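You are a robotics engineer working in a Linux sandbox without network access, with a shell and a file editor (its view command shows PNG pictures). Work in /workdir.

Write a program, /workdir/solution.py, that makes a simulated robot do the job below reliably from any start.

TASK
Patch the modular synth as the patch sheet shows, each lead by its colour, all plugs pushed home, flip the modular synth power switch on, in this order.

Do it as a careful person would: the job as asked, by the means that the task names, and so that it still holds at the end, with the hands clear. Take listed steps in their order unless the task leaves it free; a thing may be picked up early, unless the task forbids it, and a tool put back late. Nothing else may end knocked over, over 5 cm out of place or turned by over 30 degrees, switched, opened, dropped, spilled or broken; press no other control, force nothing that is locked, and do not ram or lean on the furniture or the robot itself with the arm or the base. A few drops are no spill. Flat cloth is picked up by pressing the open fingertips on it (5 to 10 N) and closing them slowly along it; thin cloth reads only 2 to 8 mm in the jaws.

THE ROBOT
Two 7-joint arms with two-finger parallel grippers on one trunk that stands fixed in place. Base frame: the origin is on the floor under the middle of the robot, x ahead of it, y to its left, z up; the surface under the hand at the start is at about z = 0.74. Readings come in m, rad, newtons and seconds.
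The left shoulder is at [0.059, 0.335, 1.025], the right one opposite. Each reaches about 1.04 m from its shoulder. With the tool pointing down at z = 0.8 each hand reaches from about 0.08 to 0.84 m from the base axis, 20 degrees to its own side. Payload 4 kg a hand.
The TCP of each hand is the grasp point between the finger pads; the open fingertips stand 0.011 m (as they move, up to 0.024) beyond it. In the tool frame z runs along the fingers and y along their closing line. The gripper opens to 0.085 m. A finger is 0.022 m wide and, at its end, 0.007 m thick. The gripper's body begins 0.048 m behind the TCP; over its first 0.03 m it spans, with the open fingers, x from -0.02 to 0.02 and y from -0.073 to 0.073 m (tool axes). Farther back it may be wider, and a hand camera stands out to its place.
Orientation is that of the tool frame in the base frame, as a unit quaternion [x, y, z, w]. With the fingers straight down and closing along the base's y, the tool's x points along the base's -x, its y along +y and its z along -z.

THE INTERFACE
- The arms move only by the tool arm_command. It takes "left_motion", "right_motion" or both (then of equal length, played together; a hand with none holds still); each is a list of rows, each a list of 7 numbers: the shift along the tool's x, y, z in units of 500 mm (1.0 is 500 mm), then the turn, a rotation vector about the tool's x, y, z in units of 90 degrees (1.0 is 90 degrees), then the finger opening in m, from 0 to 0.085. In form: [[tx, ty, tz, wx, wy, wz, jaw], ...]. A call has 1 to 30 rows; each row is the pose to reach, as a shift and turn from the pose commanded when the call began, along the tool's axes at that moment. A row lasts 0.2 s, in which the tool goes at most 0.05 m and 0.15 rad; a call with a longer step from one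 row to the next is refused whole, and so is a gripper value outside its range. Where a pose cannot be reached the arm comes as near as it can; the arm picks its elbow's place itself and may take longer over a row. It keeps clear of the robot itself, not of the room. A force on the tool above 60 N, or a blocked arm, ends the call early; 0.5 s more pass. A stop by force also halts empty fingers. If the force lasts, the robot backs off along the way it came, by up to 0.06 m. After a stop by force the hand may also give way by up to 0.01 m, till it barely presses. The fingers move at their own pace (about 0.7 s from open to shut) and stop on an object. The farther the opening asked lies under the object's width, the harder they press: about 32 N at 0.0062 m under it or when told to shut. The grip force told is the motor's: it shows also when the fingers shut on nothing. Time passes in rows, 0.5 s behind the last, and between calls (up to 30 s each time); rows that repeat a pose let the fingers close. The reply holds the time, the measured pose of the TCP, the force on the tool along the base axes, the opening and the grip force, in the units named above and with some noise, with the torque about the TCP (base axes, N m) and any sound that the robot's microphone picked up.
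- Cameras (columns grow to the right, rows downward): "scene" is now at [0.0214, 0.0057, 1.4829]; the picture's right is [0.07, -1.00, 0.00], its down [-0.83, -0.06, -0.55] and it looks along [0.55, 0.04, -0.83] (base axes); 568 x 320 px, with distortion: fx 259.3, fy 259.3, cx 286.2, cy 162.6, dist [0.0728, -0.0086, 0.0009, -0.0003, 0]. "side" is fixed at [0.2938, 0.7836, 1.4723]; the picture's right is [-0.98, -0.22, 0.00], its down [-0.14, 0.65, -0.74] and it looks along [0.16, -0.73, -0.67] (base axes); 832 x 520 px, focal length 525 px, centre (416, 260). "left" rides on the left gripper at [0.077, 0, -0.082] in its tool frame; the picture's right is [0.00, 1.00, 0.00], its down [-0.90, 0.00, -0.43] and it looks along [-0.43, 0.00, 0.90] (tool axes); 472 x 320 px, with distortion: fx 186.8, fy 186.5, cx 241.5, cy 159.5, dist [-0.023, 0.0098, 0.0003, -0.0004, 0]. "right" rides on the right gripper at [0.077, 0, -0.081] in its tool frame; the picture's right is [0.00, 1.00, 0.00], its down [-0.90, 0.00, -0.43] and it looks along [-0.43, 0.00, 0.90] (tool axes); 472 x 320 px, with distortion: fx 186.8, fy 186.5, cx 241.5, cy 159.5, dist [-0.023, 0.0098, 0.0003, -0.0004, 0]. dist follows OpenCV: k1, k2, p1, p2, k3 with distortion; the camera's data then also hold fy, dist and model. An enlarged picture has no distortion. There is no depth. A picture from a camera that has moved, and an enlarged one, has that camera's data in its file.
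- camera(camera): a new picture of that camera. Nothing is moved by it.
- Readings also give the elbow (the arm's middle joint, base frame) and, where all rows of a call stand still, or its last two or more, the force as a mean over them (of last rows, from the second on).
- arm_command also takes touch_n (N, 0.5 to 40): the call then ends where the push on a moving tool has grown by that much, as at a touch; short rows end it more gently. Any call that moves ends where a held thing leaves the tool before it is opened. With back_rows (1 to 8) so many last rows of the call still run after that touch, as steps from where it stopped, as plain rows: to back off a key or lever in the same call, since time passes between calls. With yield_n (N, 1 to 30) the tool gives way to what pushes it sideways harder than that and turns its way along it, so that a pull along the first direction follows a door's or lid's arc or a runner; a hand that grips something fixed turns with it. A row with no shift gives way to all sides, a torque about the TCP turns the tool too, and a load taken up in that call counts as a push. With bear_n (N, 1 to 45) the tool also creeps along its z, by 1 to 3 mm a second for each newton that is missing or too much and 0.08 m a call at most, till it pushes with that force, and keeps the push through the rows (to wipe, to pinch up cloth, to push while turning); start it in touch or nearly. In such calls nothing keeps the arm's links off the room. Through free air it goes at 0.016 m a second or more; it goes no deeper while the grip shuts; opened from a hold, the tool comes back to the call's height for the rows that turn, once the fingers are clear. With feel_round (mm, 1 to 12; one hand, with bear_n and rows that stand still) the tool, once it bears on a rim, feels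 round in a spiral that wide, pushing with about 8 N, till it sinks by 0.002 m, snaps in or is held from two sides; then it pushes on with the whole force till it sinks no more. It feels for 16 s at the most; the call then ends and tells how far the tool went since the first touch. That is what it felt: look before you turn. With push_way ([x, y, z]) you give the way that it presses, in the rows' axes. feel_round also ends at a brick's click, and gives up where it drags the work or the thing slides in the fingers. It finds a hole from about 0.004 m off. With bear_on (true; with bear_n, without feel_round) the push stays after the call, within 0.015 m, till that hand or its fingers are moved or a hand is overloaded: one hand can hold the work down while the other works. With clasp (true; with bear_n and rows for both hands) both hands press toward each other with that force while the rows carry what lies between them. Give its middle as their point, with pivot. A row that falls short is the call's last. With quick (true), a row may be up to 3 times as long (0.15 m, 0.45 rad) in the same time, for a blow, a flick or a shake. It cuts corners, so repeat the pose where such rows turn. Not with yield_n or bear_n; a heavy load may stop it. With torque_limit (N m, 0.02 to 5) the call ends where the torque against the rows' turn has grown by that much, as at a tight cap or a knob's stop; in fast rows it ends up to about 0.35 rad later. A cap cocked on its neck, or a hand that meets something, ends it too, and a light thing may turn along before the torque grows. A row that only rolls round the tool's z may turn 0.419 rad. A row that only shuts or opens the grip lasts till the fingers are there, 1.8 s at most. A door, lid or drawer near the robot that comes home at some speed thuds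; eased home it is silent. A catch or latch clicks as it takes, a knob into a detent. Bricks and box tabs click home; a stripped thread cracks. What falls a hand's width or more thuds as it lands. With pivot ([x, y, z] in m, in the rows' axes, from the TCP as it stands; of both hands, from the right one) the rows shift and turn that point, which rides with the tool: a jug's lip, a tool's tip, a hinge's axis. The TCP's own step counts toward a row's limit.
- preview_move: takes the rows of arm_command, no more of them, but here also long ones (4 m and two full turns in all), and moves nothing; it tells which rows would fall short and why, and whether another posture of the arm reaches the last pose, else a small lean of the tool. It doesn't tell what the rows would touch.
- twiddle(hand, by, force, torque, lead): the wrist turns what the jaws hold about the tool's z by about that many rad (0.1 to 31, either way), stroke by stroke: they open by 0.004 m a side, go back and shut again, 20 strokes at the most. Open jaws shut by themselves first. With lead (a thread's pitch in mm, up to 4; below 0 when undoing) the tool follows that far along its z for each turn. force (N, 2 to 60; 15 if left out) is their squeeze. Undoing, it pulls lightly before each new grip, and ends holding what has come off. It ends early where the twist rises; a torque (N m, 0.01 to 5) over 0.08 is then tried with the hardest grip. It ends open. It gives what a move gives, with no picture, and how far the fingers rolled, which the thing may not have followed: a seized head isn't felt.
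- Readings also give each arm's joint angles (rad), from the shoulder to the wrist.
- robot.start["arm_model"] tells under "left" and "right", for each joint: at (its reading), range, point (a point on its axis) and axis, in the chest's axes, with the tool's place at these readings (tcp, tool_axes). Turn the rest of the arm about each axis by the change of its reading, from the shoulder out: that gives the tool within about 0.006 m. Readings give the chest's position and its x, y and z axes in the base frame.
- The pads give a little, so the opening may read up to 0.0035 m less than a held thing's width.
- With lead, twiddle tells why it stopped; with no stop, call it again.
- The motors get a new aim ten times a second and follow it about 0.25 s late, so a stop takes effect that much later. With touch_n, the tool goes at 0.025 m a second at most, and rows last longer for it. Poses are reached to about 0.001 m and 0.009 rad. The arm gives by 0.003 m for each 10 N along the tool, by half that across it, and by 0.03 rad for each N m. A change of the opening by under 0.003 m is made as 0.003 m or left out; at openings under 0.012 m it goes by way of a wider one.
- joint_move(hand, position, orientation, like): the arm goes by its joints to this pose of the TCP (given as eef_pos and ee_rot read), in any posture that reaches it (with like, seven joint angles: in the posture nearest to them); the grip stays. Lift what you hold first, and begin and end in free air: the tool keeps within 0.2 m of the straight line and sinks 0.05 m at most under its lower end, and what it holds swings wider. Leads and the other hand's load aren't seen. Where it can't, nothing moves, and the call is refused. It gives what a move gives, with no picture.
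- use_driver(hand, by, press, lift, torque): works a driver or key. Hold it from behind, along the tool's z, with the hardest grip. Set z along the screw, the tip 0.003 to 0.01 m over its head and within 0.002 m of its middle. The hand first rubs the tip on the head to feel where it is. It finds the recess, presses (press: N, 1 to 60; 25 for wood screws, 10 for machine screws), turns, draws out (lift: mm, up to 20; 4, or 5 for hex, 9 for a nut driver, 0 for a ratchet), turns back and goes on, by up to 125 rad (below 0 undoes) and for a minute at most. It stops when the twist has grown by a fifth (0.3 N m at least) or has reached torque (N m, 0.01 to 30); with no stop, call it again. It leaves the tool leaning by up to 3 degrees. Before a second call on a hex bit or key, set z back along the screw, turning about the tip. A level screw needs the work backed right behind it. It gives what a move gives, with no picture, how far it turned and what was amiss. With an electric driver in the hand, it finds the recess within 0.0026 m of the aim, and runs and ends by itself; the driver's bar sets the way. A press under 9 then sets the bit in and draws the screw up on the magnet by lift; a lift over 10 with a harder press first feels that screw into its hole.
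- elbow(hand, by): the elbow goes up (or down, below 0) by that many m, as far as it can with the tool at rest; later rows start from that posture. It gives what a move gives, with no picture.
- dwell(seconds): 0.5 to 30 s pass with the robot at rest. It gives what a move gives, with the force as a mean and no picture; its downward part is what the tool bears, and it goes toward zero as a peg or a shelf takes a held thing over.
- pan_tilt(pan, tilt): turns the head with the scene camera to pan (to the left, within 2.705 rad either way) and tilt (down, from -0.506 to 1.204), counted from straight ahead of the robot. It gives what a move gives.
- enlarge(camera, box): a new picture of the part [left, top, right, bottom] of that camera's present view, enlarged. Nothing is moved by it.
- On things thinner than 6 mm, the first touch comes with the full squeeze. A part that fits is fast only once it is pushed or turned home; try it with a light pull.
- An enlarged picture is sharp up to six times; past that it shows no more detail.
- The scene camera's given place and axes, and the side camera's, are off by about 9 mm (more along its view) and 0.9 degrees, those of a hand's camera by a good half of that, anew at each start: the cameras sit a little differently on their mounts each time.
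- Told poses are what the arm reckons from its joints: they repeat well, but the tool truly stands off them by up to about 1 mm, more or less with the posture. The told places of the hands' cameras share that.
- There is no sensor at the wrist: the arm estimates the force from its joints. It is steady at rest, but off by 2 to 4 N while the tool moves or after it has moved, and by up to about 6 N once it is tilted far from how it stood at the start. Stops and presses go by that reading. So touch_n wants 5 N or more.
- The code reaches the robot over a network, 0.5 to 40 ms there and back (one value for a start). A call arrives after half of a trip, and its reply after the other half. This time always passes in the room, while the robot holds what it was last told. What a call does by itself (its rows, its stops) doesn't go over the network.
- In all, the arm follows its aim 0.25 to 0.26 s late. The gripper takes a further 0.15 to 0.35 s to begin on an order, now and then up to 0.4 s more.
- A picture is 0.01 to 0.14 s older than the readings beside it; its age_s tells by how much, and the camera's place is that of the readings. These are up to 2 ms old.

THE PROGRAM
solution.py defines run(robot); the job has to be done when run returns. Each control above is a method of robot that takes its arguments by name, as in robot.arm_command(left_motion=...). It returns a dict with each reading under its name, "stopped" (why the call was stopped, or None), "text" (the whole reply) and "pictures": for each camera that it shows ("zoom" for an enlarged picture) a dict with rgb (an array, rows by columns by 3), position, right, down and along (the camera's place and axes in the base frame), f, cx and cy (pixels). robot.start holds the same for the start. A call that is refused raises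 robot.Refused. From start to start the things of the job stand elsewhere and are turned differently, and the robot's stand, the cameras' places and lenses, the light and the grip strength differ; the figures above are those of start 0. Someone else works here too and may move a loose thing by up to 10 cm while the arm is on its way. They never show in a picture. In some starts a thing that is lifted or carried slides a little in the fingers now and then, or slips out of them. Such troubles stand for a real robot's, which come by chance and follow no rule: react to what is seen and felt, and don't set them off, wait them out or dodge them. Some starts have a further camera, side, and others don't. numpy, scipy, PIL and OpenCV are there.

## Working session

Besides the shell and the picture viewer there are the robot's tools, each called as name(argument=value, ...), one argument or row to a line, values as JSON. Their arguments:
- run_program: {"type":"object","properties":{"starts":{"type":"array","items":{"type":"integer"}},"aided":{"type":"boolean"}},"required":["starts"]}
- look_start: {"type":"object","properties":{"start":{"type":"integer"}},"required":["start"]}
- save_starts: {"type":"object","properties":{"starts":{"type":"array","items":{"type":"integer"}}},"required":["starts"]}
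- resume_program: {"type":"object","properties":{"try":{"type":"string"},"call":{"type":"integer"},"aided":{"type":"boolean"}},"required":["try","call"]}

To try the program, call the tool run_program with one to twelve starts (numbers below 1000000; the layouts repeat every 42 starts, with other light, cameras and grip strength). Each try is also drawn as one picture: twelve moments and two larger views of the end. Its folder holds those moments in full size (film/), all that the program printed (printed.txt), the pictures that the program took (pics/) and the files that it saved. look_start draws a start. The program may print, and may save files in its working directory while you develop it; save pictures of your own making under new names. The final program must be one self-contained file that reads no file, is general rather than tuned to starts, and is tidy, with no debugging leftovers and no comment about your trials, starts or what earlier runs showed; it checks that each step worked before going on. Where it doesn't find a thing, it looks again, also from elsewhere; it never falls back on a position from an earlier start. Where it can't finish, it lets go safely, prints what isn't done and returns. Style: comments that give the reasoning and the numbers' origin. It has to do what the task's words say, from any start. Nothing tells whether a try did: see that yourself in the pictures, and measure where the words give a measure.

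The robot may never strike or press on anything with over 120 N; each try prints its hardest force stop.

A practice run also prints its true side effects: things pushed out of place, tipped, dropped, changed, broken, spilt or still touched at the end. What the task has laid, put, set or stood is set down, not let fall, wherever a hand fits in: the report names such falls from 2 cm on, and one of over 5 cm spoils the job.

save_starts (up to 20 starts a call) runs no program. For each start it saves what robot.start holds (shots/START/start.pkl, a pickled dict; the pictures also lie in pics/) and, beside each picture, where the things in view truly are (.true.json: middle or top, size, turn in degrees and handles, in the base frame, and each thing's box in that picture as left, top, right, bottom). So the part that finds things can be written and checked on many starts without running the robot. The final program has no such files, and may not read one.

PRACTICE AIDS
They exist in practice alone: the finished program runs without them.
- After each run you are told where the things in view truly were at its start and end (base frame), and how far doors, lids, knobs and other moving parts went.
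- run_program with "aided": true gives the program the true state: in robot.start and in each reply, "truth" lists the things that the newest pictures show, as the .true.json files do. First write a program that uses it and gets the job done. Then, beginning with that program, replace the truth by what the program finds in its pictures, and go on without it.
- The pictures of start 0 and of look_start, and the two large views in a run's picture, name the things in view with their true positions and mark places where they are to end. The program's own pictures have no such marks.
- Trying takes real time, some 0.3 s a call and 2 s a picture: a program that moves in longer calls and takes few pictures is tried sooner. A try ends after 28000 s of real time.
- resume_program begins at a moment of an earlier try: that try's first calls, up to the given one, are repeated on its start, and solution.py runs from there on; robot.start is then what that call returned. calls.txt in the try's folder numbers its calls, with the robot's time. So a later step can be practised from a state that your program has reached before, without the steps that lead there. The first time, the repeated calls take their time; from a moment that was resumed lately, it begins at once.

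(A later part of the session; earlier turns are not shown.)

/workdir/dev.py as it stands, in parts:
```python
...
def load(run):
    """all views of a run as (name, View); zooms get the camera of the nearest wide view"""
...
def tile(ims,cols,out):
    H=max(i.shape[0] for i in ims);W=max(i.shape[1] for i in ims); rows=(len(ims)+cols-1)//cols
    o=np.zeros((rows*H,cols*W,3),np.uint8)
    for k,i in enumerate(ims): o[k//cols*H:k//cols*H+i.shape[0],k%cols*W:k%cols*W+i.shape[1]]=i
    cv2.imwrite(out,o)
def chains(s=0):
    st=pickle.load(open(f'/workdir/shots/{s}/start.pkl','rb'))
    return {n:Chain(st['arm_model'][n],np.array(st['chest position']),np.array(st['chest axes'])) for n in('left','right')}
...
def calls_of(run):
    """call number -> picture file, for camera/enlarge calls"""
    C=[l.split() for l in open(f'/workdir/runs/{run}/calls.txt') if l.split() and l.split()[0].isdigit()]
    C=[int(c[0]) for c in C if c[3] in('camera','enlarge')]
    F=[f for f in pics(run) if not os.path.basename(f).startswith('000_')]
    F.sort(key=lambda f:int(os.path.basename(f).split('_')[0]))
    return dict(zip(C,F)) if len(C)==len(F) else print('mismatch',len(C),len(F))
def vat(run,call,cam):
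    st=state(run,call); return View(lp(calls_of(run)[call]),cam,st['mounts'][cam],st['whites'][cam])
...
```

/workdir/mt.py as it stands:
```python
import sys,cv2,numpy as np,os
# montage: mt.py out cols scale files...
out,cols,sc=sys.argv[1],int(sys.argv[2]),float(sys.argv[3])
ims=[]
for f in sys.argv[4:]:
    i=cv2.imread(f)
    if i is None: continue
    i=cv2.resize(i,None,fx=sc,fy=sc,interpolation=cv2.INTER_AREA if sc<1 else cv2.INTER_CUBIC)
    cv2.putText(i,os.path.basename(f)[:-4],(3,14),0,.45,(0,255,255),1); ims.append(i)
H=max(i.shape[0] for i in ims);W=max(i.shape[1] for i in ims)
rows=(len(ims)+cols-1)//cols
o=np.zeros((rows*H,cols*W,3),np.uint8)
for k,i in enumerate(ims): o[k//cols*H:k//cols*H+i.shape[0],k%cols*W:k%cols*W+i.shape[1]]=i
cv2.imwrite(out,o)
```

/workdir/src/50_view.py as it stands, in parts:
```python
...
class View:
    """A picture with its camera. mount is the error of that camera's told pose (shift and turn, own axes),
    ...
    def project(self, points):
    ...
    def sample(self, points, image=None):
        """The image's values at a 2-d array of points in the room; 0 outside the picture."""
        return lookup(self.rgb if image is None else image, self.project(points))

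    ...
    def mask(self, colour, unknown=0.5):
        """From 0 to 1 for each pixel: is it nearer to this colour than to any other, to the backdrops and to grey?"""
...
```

```bash
cd /workdir; cut -c1-190 runs/022_start0/log.txt | grep -v "in_hand\|registered" | head -90
```

```text
[0s c653 f0] ===== pink
[0s c656 f0] synth [ 0.0658 -0.4964  0.0003] 0.0417
[0s c656 f0] second left [ 0.8745 -0.4851  0.    ] [ 0.216 -0.135  0.09 ]
[770s c659 f0] METHOD servo
[770s c663 f1] align [-4.482  -0.0298 14.4064] [-0.014  -0.01   -0.9999]
[771s c666 f2] align [ 0.5884 -0.2092  6.2808] [-0.0029 -0.0076 -1.    ]
[774s c670 f3] height [ 0.0795  0.2696 10.345 ] [ 0.0072 -0.0007 -1.    ]
[776s c671 f3]    push 1.3 F [-5.1669 -0.5856  6.8   ] sag [0.4247 0.0449 3.8441] off [ 0.2 -0.2] [ 1.1721 -2.9584  0.382 ] 0
[778s c672 f3]    push 4.6 F [-4.6912 -0.2065  7.8   ] sag [ 0.5706 -0.2172  3.5441] off [ 0.  -0.3] [ 1.1721 -2.9584  0.382 ] 0
[779s c673 f3]    push 5.0 F [-4.4001  0.2987 10.    ] sag [ 0.7066 -0.256   6.1441] off [ 0.1 -0.1] [-4.7143 -7.9686  0.9101] 0
[781s c674 f3]    push 5.6 F [-4.157  -0.1383 12.6   ] sag [ 1.2992 -0.4985  8.5441] off [ 0.4 -0.5] [ 0.6736 -2.1068  2.6645] 0
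[782s c675 f3]    push 6.3 F [-3.3908  1.7756 17.5   ] sag [ 1.9792 -0.6924 10.8441] off [ 0.5 -0.5] [-7.8781 -3.284  -5.0961] 0
[784s c676 f3]    push 7.1 F [-3.5077  2.3972 18.7   ] sag [ 3.1546 -0.954  13.0441] off [ 0.9 -0.8] [ 0.03   -2.6655 -2.1076] 0
[785s c677 f3] HEARD : snap
[785s c677 f3]    push 11.2 F [-3.506  -0.6915 17.6   ] sag [ 3.8248 -0.9245 11.9441] off [ 0.6 -0.3] [-3.6014 -3.6614  1.0258] 1
[786s c680 f4] height [ 0.4267 -1.9551 -1.5813] [ 0.0032 -0.0768 -0.997 ]
[790s c683 f4] gap 0.0112 32.2
[793s c684 f4] HEARD : pop
[793s c684 f4] METHOD servo_off
[793s c686 f5] align [-0.1918  0.0462 10.6932] [-0.0005 -0.0077 -1.    ]
[796s c691 f6] height [ 0.6601 -0.0559  9.206 ] [ 0.0083  0.0015 -1.    ]
[798s c692 f6]    push 0.9 F [-7.0991 -0.4149  8.1   ] sag [-0.7292 -0.7642  3.0439] off [-0.2 -0.1] [-1.809  -2.1608 -2.7925] 0
[800s c693 f6]    push 3.9 F [-6.0461  2.0061  8.5   ] sag [-0.8653 -0.7257  3.0439] off [-0.1  0.1] [-1.809  -2.1608 -2.7925] 0
[801s c694 f6]    push 4.4 F [-5.5662  0.3269 10.3   ] sag [-0.8063 -1.0364  5.5439] off [-0.1 -0.3] [ 4.2978 -0.4556  6.094 ] 0
[803s c695 f6]    push 5.2 F [-7.1094 -0.1915 12.9   ] sag [-0.9321 -1.2212  7.7439] off [-0.2 -0.1] [-1.3257 -0.3439 -2.9614] 0
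[804s c696 f6]    push 6.0 F [-8.5496  0.9512 17.    ] sag [-0.7088 -1.211   9.9439] off [ 0.2 -0.1] [-1.809  -2.1608 -2.7925] 0
[806s c697 f6]    push 6.4 F [-10.1517   0.7435  20.7   ] sag [-0.1645 -1.3651 12.5439] off [ 0.4 -0.4] [-7.7149 -6.4557  4.3191] 0
[807s c698 f6] HEARD : snap
[807s c698 f6]    push 9.9 F [-6.7704  0.2269 19.1   ] sag [ 0.5544 -1.4217 12.0439] off [ 0.6 -0.4] [-3.6257 -1.6769 -3.4518] 1
[808s c701 f7] height [ 0.1546 -1.069  -0.7369] [-0.0426 -0.0291 -0.9987]
[812s c704 f7] gap 0.0112 32.1
[815s c705 f7] HEARD : pop
[815s c705 f7] METHOD shoulder
[815s c707 f8] align [ 0.1504  0.1868 12.1325] [-0.0146  0.0034 -0.9999]
[817s c711 f9] height [ 0.495  -0.3206  9.6136] [ 0.0072 -0.009  -0.9999]
[820s c714 f10] height [ 1.0861 -0.3957  5.8787] [ 0.0314 -0.0016 -0.9995]
[831s c722 f10] shoulder gap 0.0025
[832s c725 f10]    push 0.6 F [-3.3518 -0.1246  5.9   ] sag [ 0.8027 -0.083   2.8209] off [ 0.6 -0.6] [-2.7593 -3.1675 -0.3282] 0
[834s c726 f10]    push 0.8 F [-1.2992 -1.1671  8.2   ] sag [ 1.3854 -0.1061  5.6209] off [ 0.5 -0.3] [-7.0617 -2.0591  0.1621] 0
[836s c727 f10]    push 1.5 F [-1.3158 -0.7202 11.5   ] sag [ 2.064  -0.3046  7.9209] off [ 0.5 -0.5] [-0.4963  0.8324  2.2892] 0
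[837s c728 f10]    push 1.9 F [-1.9548 -0.3859 15.3   ] sag [ 2.7427 -0.5031 10.5209] off [ 0.5 -0.5] [-2.0692 -5.9874 -4.2684] 0
[839s c729 f10]    push 2.4 F [-0.9104  0.4137 17.5   ] sag [ 3.5968 -0.6056 13.0209] off [ 0.7 -0.5] [-3.9126 -2.8644 -2.8104] 0
[840s c730 f10]    push 2.9 F [ 1.1422 -0.6288 20.7   ] sag [ 4.4509 -0.7082 15.5209] off [ 0.7 -0.5] [ 0.8724 -3.4097  7.5919] 0
[842s c731 f10]    push 3.7 F [ 0.4238 -0.566  24.2   ] sag [ 5.1296 -0.9067 17.7209] off [ 0.5 -0.5] [-5.7116 -4.3472  0.9943] 0
[843s c732 f10] HEARD : snap
[843s c732 f10]    push 7.3 F [ 1.4783 -1.2429 21.2   ] sag [ 6.2468 -0.8652 17.1209] off [ 1.  -0.5] [-1.8397  2.4242 -5.1366] 1
[865s c747 f10] rocker [221.9202 -20.7199  27.4596] [-0.2 -2.3 -0.1]
[866s c748 f10] rocker [221.9202 -20.7199  25.7596] [-1.5 -2.2  0. ]
[868s c749 f10] rocker [221.9185 -20.8198  23.5596] [-1.5 -1.2 -0.8]
[870s c750 f10] rocker [221.8202 -20.7181  21.7596] [-1.5 -2.  -1. ]
[871s c751 f10] rocker [221.9168 -20.9198  19.9596] [-1.2 -0.9 -2.1]
[873s c752 f10] rocker [221.7202 -20.7164  17.9596] [-1.4 -1.1 -1.2]
[874s c753 f10] rocker [221.7202 -20.7164  16.0596] [-1.5 -1.3 -1.5]
[876s c754 f10] rocker [221.422  -20.6113  13.8596] [-2.1 -1.  -1. ]
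[877s c755 f10] rocker [221.6293 -20.1424  12.9594] [-1.3 -1.   2.7]
[879s c756 f10] rocker [221.5384 -19.5683  10.8595] [ 0.5 -0.2  1. ]
[880s c757 f10] HEARD : click
[880s c757 f10] rocker [221.5548 -21.185    7.5612] [ 0.  -0.5 -1.6]
```

```bash
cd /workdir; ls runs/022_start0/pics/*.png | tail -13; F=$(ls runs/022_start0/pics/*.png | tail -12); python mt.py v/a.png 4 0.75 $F
```

```text
runs/022_start0/pics/770_zoom.png
runs/022_start0/pics/776_zoom.png
runs/022_start0/pics/777_zoom.png
runs/022_start0/pics/779_zoom.png
runs/022_start0/pics/780_zoom.png
runs/022_start0/pics/790_zoom.png
runs/022_start0/pics/791_zoom.png
runs/022_start0/pics/802_zoom.png
runs/022_start0/pics/803_zoom.png
runs/022_start0/pics/816_zoom.png
runs/022_start0/pics/819_zoom.png
runs/022_start0/pics/820_scene.png
runs/022_start0/pics/821_zoom.png
```

View /workdir/v/a.png

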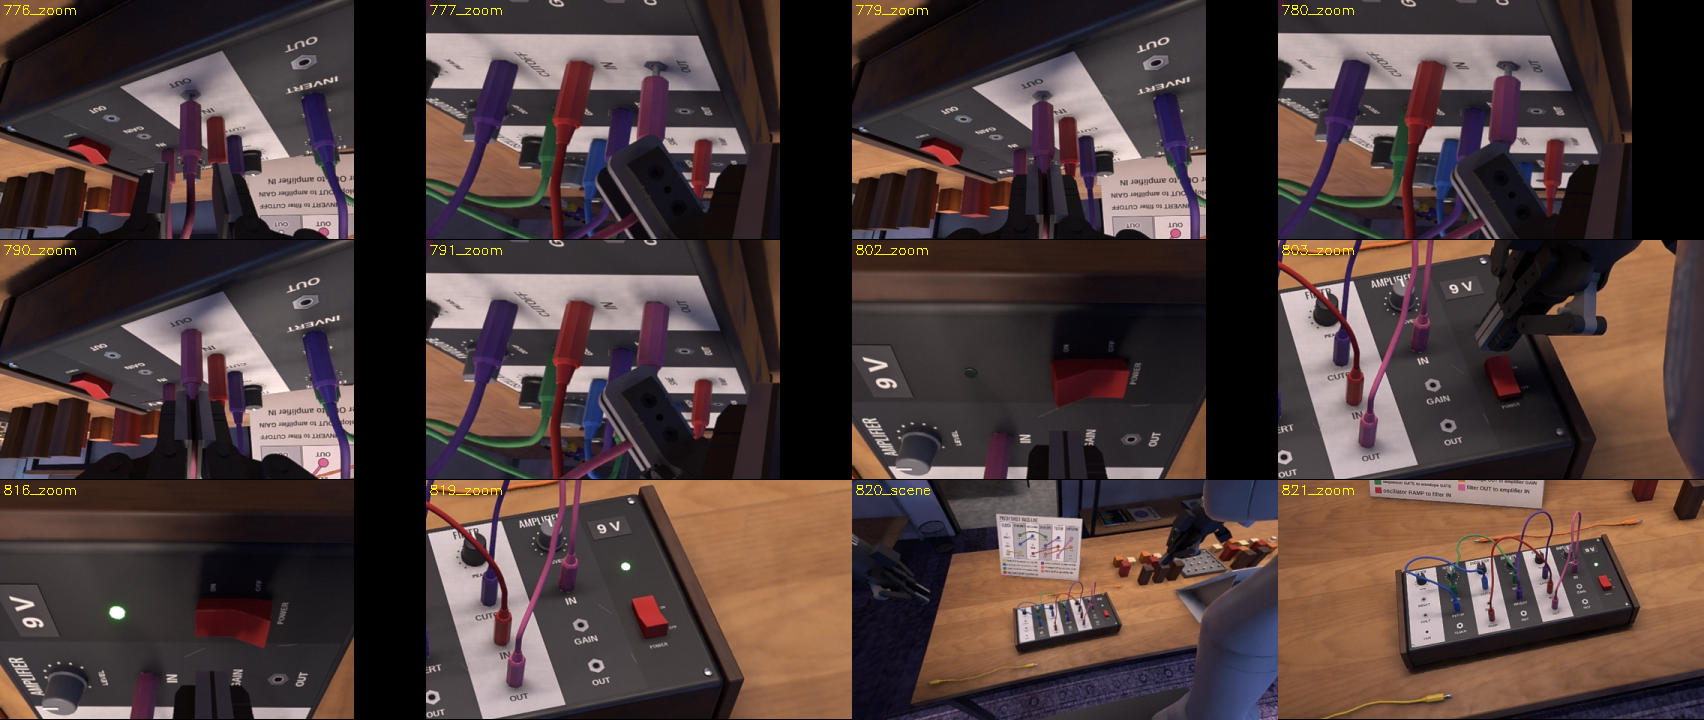

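```bash
cd /workdir && export OMP_NUM_THREADS=1 && cat > t21.py <<'E'
from dev import *
ims=[]
for s in map(int,sys.argv[1:]):
    st=pickle.load(open(f'shots/{s}/start.pkl','rb'))
    cam='side' if 'side' in st['pictures'] else 'scene'
    v=View(st['pictures'][cam],cam,np.zeros(6))
    g=np.stack(np.meshgrid(np.arange(.7,-.7,-.0025),np.arange(1.05,.15,-.0025)),-1)
    P=np.stack([g[...,1],g[...,0],np.full(g.shape[:2],.745)],-1)
    im=v.sample(P)[...,::-1].copy(); cv2.putText(im,f'{s} {cam}',(5,20),0,.6,(255,255,255),2); ims.append(im)
tile(ims,3,'v/a.png')
E
python t21.py 9 27 16 31 35 20 29 19 0; cat fake.py t13.py
```

```text
from dev import *
class Fake:
    """kinematic stand-in"""
    class Refused(Exception): pass
    def __init__(s,n):
        s.start=pickle.load(open(f'/workdir/shots/{n}/start.pkl','rb')); s.r=dict(s.start); s.C=chains(n); s.t=0; s.n=0
    def set(s,h,q):
        p,R=(a[0] for a in s.C[h].forward(q[None])[:2]); s.t+=.5+3*abs(q-s.r[h+'_joint angles']).max(); s.n+=1
        s.r=dict(s.r); s.r.update({h+'_joint angles':q,h+'_eef_pos':p,h+'_ee_rot':Rotation.from_matrix(R).as_quat(),'time_s':s.t,'stopped':None,'text':''}); return s.r
    def joint_move(s,hand,position,orientation,like): return s.set(hand,np.array(like))
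    def arm_command(s,left_motion=None,right_motion=None,**k):
        h='left' if left_motion else 'right'; rows=left_motion or right_motion; c=s.C[h]; q=np.array(s.r[h+'_joint angles'],float)
        p,R=(a[0] for a in c.forward(q[None])[:2]); short=False
        for row in rows:
            g=Pose(p+R@np.array(row[:3])*.5,R@rotation(np.array(row[3:6])*np.pi/2))
            for _ in range(6):
                pp,rot,pts,ax=(a[0] for a in c.forward(q[None])); miss=np.r_[g.p-pp,turn_of(g.R@rot.T)]
                J=np.c_[np.cross(ax,pp-pts),ax]; q=np.clip(q+J@np.linalg.solve(J.T@J+1e-4*np.eye(6),miss),c.low,c.high)
        if norm(miss)>.003: print('   short',h,miss,q)
        s.set(h,q); s.r[h+'_finger_gap']=max(rows[-1][6],.0112); return s.r
    def dwell(s,seconds): return s.r
from fake import *
import io,contextlib,dev
PATCH=dict(green=[(1,0),(3,0)],blue=[(1,1),(2,0)],purple=[(3,1),(4,0)],red=[(2,2),(4,1)],pink=[(4,2),(5,0)],orange=[(3,2),(5,1)],yellow=[(0,2),(1,2)])
def layout(n):
    F=Fake(n); j=Job(F); v=j.eyes.lenses['scene']; P=j.room.panel=find_panel(v); j.room.sheet=find_sheet(v,j.room); j.plugs={}
    T={}
    for f in glob.glob(f'shots/{n}/pics/*.true.json'):
        for t in json.load(open(f))['things']:
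            if t['name'].endswith(' plug'): T.setdefault(t['name'].split()[0],set()).add(tuple(t['centre']))
    for c in PATCH:
        pts=np.array(sorted(T.get(c,[])))
        if len(pts)!=2: pts=P.place({'pink':[[-.38,.19,0],[-.03,.16,0]],'orange':[[.02,.17,0],[.37,.15,0]],'purple':[[-.38,.15,0],[-.03,.19,0]],'yellow':[[-.44,-.15,0],[-.1,-.15,0]],'green':[[-.42,-.11,0],[-.08,-.12,0]]}.get(c,[[0,-.13,0],[.35,-.13,0]]))
        pts[:,2]=j.room.table+PLUG_RADIUS; a=unit(pts[0]-pts[1]); j.plugs[c]=[Plug(pts[0]+.008*a,a),Plug(pts[1]-.008*a,-a)]
    return F,j
Sight.find_loose=lambda s:s.job.plugs[s.colour]
Sight.look_again=lambda s,h,p:p
Sight.dangling=lambda s,cameras,near,half,step:Plug(near-.015*UP,-UP)
Sight.settled=lambda s,c,p:p
Sight.check_grip=lambda s,h:None
class L(Lead):
    def insert(s,hand):
        hand.nudge(-.026*UP); s.room.plugged[s.jacks[hand]]=s.colour; s.let_go(hand)
Eyes.zoom=lambda *a:None
dev.checkpoint=lambda *a:None
for n in map(int,sys.argv[2:]):
    F,j=layout(n); t0=time.time(); out=io.StringIO(); res=[]
    with contextlib.redirect_stdout(out):
        for h in j.hands.values(): j.park(h)
        for c in patching_order(PATCH):
            print('=====',c)
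            try: L(j,c,PATCH[c]).patch()
            except Trouble as e:
                res.append(f'{c}: {e}')
                for h in j.hands.values():
                    h.held=None; j.room.plugged.update({k:c for k in PATCH[c]})
                    F.set(h.name,np.array(F.start[h.name+'_joint angles'])); j.reading=F.r; h.aim=h.pose
    txt=out.getvalue()
    if sys.argv[1]=='v': print('\n'.join(l[:170] for l in txt.split('\n') if not any(k in l for k in('gap','touch','dangles'))))
    print(n,j.room.panel.origin[:2].round(2),'sim',round(F.t),'calls',F.n,'cpu',round(time.time()-t0),'short',txt.count('short'),'swap',txt.count('let dangle'),'nowatch',txt.count('] None'),'tr',{l.split('TROUBLE')[1] for l in txt.split('\n') if 'TROUBLE' in l} or '',res or '',flush=True)
```

View /workdir/v/a.png

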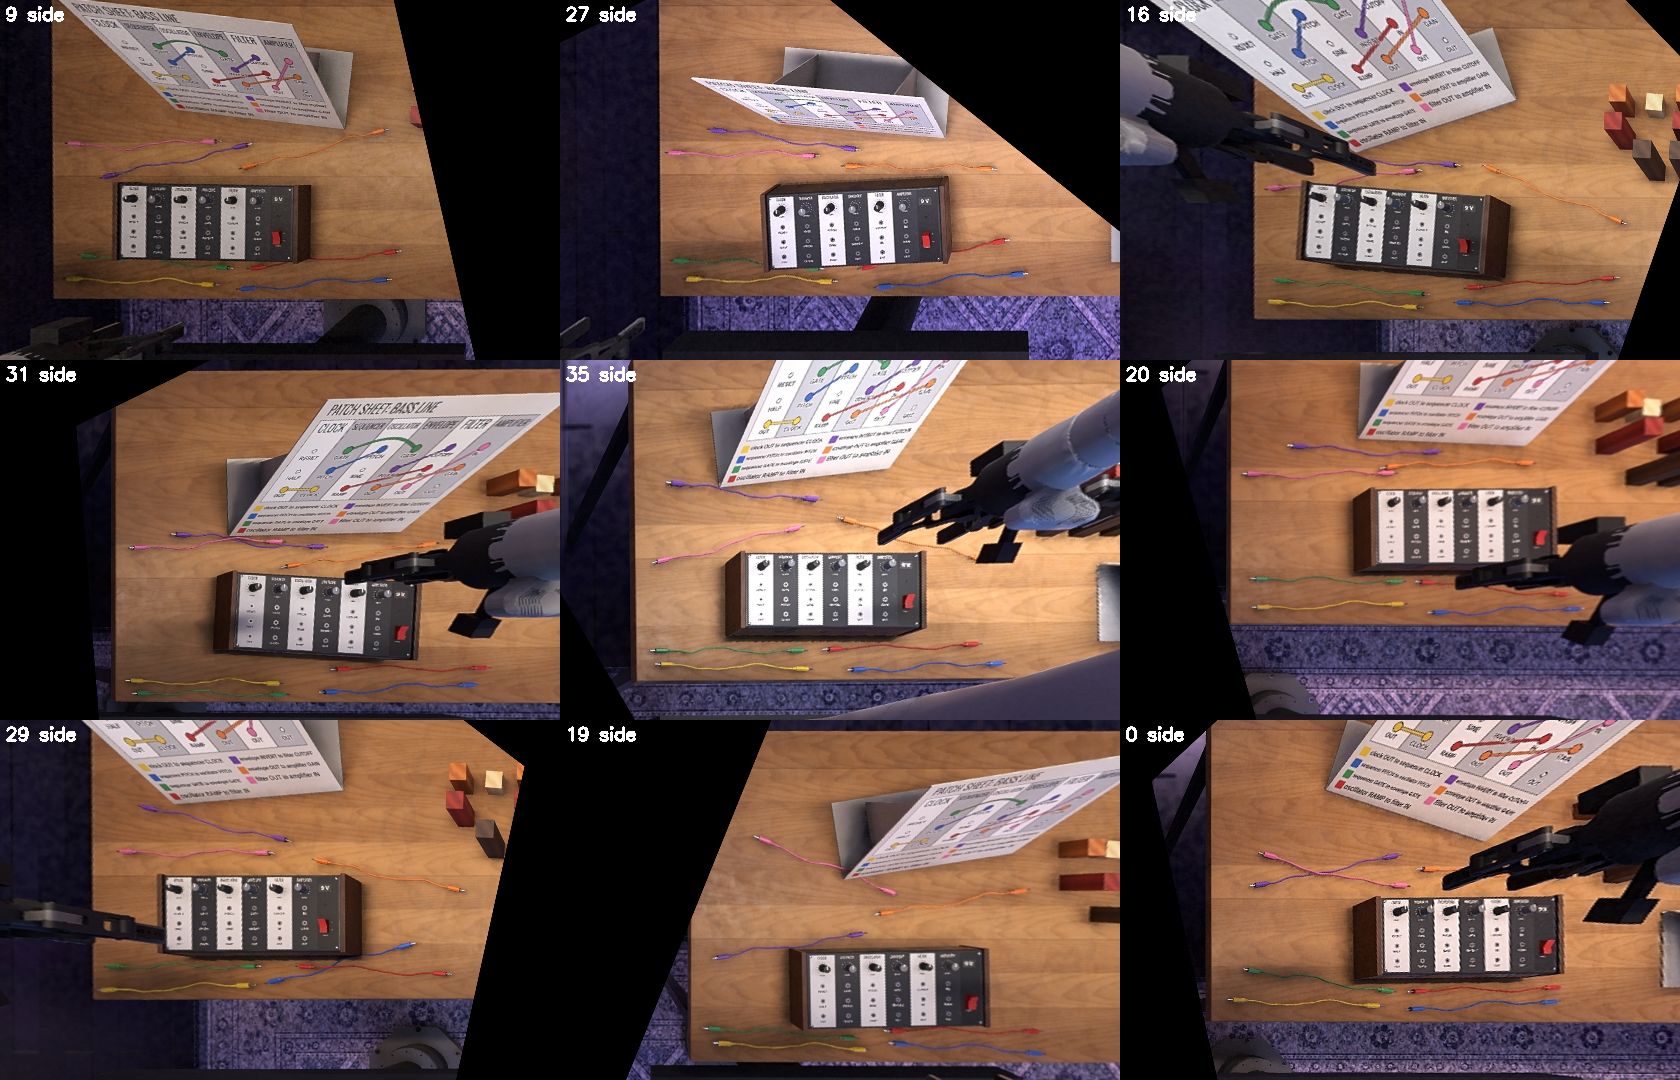

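```bash
cd /workdir && rm -rf src_v2 && cp -r src src_v2 && grep -h " touch " runs/020_start*/printed.txt runs/020_start*/log.txt 2>/dev/null | cut -c1-120 | head -30; grep -h " lying " runs/020_start*/printed.txt | cut -c1-150 | head -12; grep -h " loose " runs/020_start14/printed.txt | cut -c1-250 | head; python - <<'E'
import pickle
st=pickle.load(open('/workdir/shots/0/start.pkl','rb')); print([k for k in st])
E
```

```text
[87s c52 f0] touch [-0.0001  0.0002 -0.0004] True [ 1.4  0.4 -0.8]
[192s c147 f12] touch [ 0.0006 -0.0007  0.    ] True [-1.9 -0.8 -1.2]
[427s c354 f41] touch [ 0.0007 -0.0001 -0.0005] True [ 1.8  0.9 -0.8]
[537s c452 f56] touch [ 0.0006 -0.0002 -0.0002] True [-1.4 -3.2 -0.2]
[693s c594 f76] touch [ 0.0007 -0.0006 -0.0005] True [ 1.7  1.4 -0.1]
[94s c56 f0] touch [ 0.     -0.0002 -0.0022] True [ 0.2  0.  -0.2]
[227s c184 f20] touch [ 0.0001  0.0004 -0.0025] True [ 1.2  0.4 -2. ]
[336s c289 f33] touch [ 0.0001  0.0002 -0.0034] False [-0.5 -1.1  3.7]
[453s c392 f47] touch [-0.0004  0.0001 -0.0026] True [ 0.4 -0.4 -0.8]
[570s c502 f61] touch [-0.      0.0004 -0.0036] False [0.7 0.4 4. ]
[86s c52 f0] touch [ 0.0004 -0.0007 -0.0006] True [ 1.2  0.2 -0.5]
[194s c149 f12] touch [-0.0003 -0.0001 -0.0007] True [-1.5 -3.3  2.8]
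[309s c257 f25] touch [ 0.     -0.     -0.0004] True [ 0.2  0.5 -0.6]
[422s c358 f38] touch [-0.0005  0.0002 -0.0009] True [-1.4 -2.5  3.3]
[558s c483 f57] touch [-0.0003  0.0001 -0.0003] True [-0.8 -0.6  3.7]
[83s c48 f0] lying [(np.float64(1.2), array([0.0016, 0.0016, 0.    ]), array([ 0.1523,  0.9883, -0.0008]))]
[85s c50 f0] lying [(np.float64(1.2), array([-0.0005, -0.0002,  0.    ]), array([ 0.1216,  0.9926, -0.0013]))]
[187s c143 f12] lying [(np.float64(1.1), array([-0.0008, -0.0016, -0.    ]), array([ 0.0534, -0.9986, -0.0004]))]
[189s c145 f12] lying [(np.float64(1.196875), array([ 0.0001, -0.0003,  0.    ]), array([ 0.0547, -0.9985,  0.0001]))]
[423s c350 f41] lying [(np.float64(1.137424976627032), array([0.0012, 0.001 , 0.    ]), array([-0.1311,  0.9914, -0.001 ]))]
[424s c352 f41] lying [(np.float64(1.1794139266014099), array([-0.0005,  0.    ,  0.    ]), array([-0.1369,  0.9906, -0.0003]))]
[534s c448 f56] lying [(np.float64(1.2), array([-0.0004,  0.0007,  0.    ]), array([ 0.0221, -0.9998, -0.0006]))]
[535s c450 f56] lying [(np.float64(1.2), array([ 0.0002, -0.0003,  0.    ]), array([ 0.0223, -0.9998, -0.0005]))]
[690s c590 f76] lying [(np.float64(1.2), array([0.0005, 0.0004, 0.    ]), array([ 0.1842,  0.9829, -0.0011]))]
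[690s c592 f76] lying [(np.float64(1.2), array([-0.0001, -0.0002,  0.    ]), array([ 0.1825,  0.9832, -0.0014]))]
[828s c710 f89] lying []
[841s c726 f89] lying []
[83s c49 f0] loose [(np.float64(1.2), array([0.4375, 0.3559, 0.7468])), (np.float64(1.19), array([0.3335, 0.0083, 0.7468])), (np.float64(1.11), array([0.4259, 0.3214, 0.7468]))]
[210s c173 f20] loose [(np.float64(1.08), array([0.6165, 0.4651, 0.7468])), (np.float64(1.16), array([ 0.3431, -0.085 ,  0.7468])), (np.float64(1.19), array([ 0.4471, -0.4277,  0.7468])), (np.float64(1.15), array([ 0.3429, -0.085 ,  0.7468])), (np.fl
[318s c273 f33] loose []
[325s c281 f33] loose [(np.float64(1.2), array([0.6206, 0.4555, 0.7468]))]
[436s c382 f47] loose [(np.float64(1.19), array([0.3795, 0.016 , 0.7468])), (np.float64(1.2), array([0.3831, 0.0145, 0.7468])), (np.float64(1.2), array([ 0.3648, -0.3436,  0.7468]))]
[550s c486 f61] loose [(np.float64(1.07), array([0.6615, 0.0851, 0.7468]))]
[557s c494 f61] loose [(np.float64(1.2), array([0.6875, 0.4479, 0.7468])), (np.float64(1.07), array([0.6615, 0.0852, 0.7468]))]
[673s c607 f80] loose [(np.float64(1.2), array([ 0.5421, -0.3345,  0.7468]))]
[685s c616 f80] loose [(np.float64(1.2), array([ 0.5422, -0.3343,  0.7468]))]
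[704s c633 f80] loose [(np.float64(1.19), array([ 0.5422, -0.3342,  0.7468]))]
['stopped', 'text', 'time_s', 'left_eef_pos', 'left_ee_rot', 'left_ft_force', 'left_ft_torque', 'left_finger_gap', 'left_finger_force', 'left_joint angles', 'left_elbow', 'right_eef_pos', 'right_ee_rot', 'right_ft_force', 'right_ft_torque', 'right_finger_gap', 'right_finger_force', 'right_joint angles', 'right_elbow', 'chest position', 'chest axes', 'head pan, tilt', 'pictures', 'arm_model']
```

```bash
cd /workdir && export OMP_NUM_THREADS=1 && cat > t20.py <<'E'
from dev import *
run='020_start14'; C=calls_of(run); ims=[]
for c,col in ((169,'blue'),(269,'purple'),(277,'purple')):
    v=vat(run,c,'scene'); p=v.project(np.array([0.6165, 0.4651, 0.7468])); print(c,C[c],p,v.white)
    x,y=np.clip(p.astype(int),[70,50],[498,270])
    im=np.hstack([a[y-50:y+50,x-70:x+70] for a in (v.rgb[...,::-1],*[cv2.cvtColor((v.mask(k)*255).astype(np.uint8),cv2.COLOR_GRAY2BGR) for k in('blue','purple')])])
    ims.append(cv2.resize(im,None,fx=3,fy=3))
tile(ims,1,'v/a.png')
E
python t20.py
```

```text
169 /workdir/runs/020_start14/pics/197_zoom.png [233.6319 179.954 ] [191.  174.5 170. ]
269 /workdir/runs/020_start14/pics/305_zoom.png [233.6094 179.8571] [191.  174.5 170. ]
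277 /workdir/runs/020_start14/pics/313_zoom.png [233.6094 179.8571] [191.  174.5 170. ]
```

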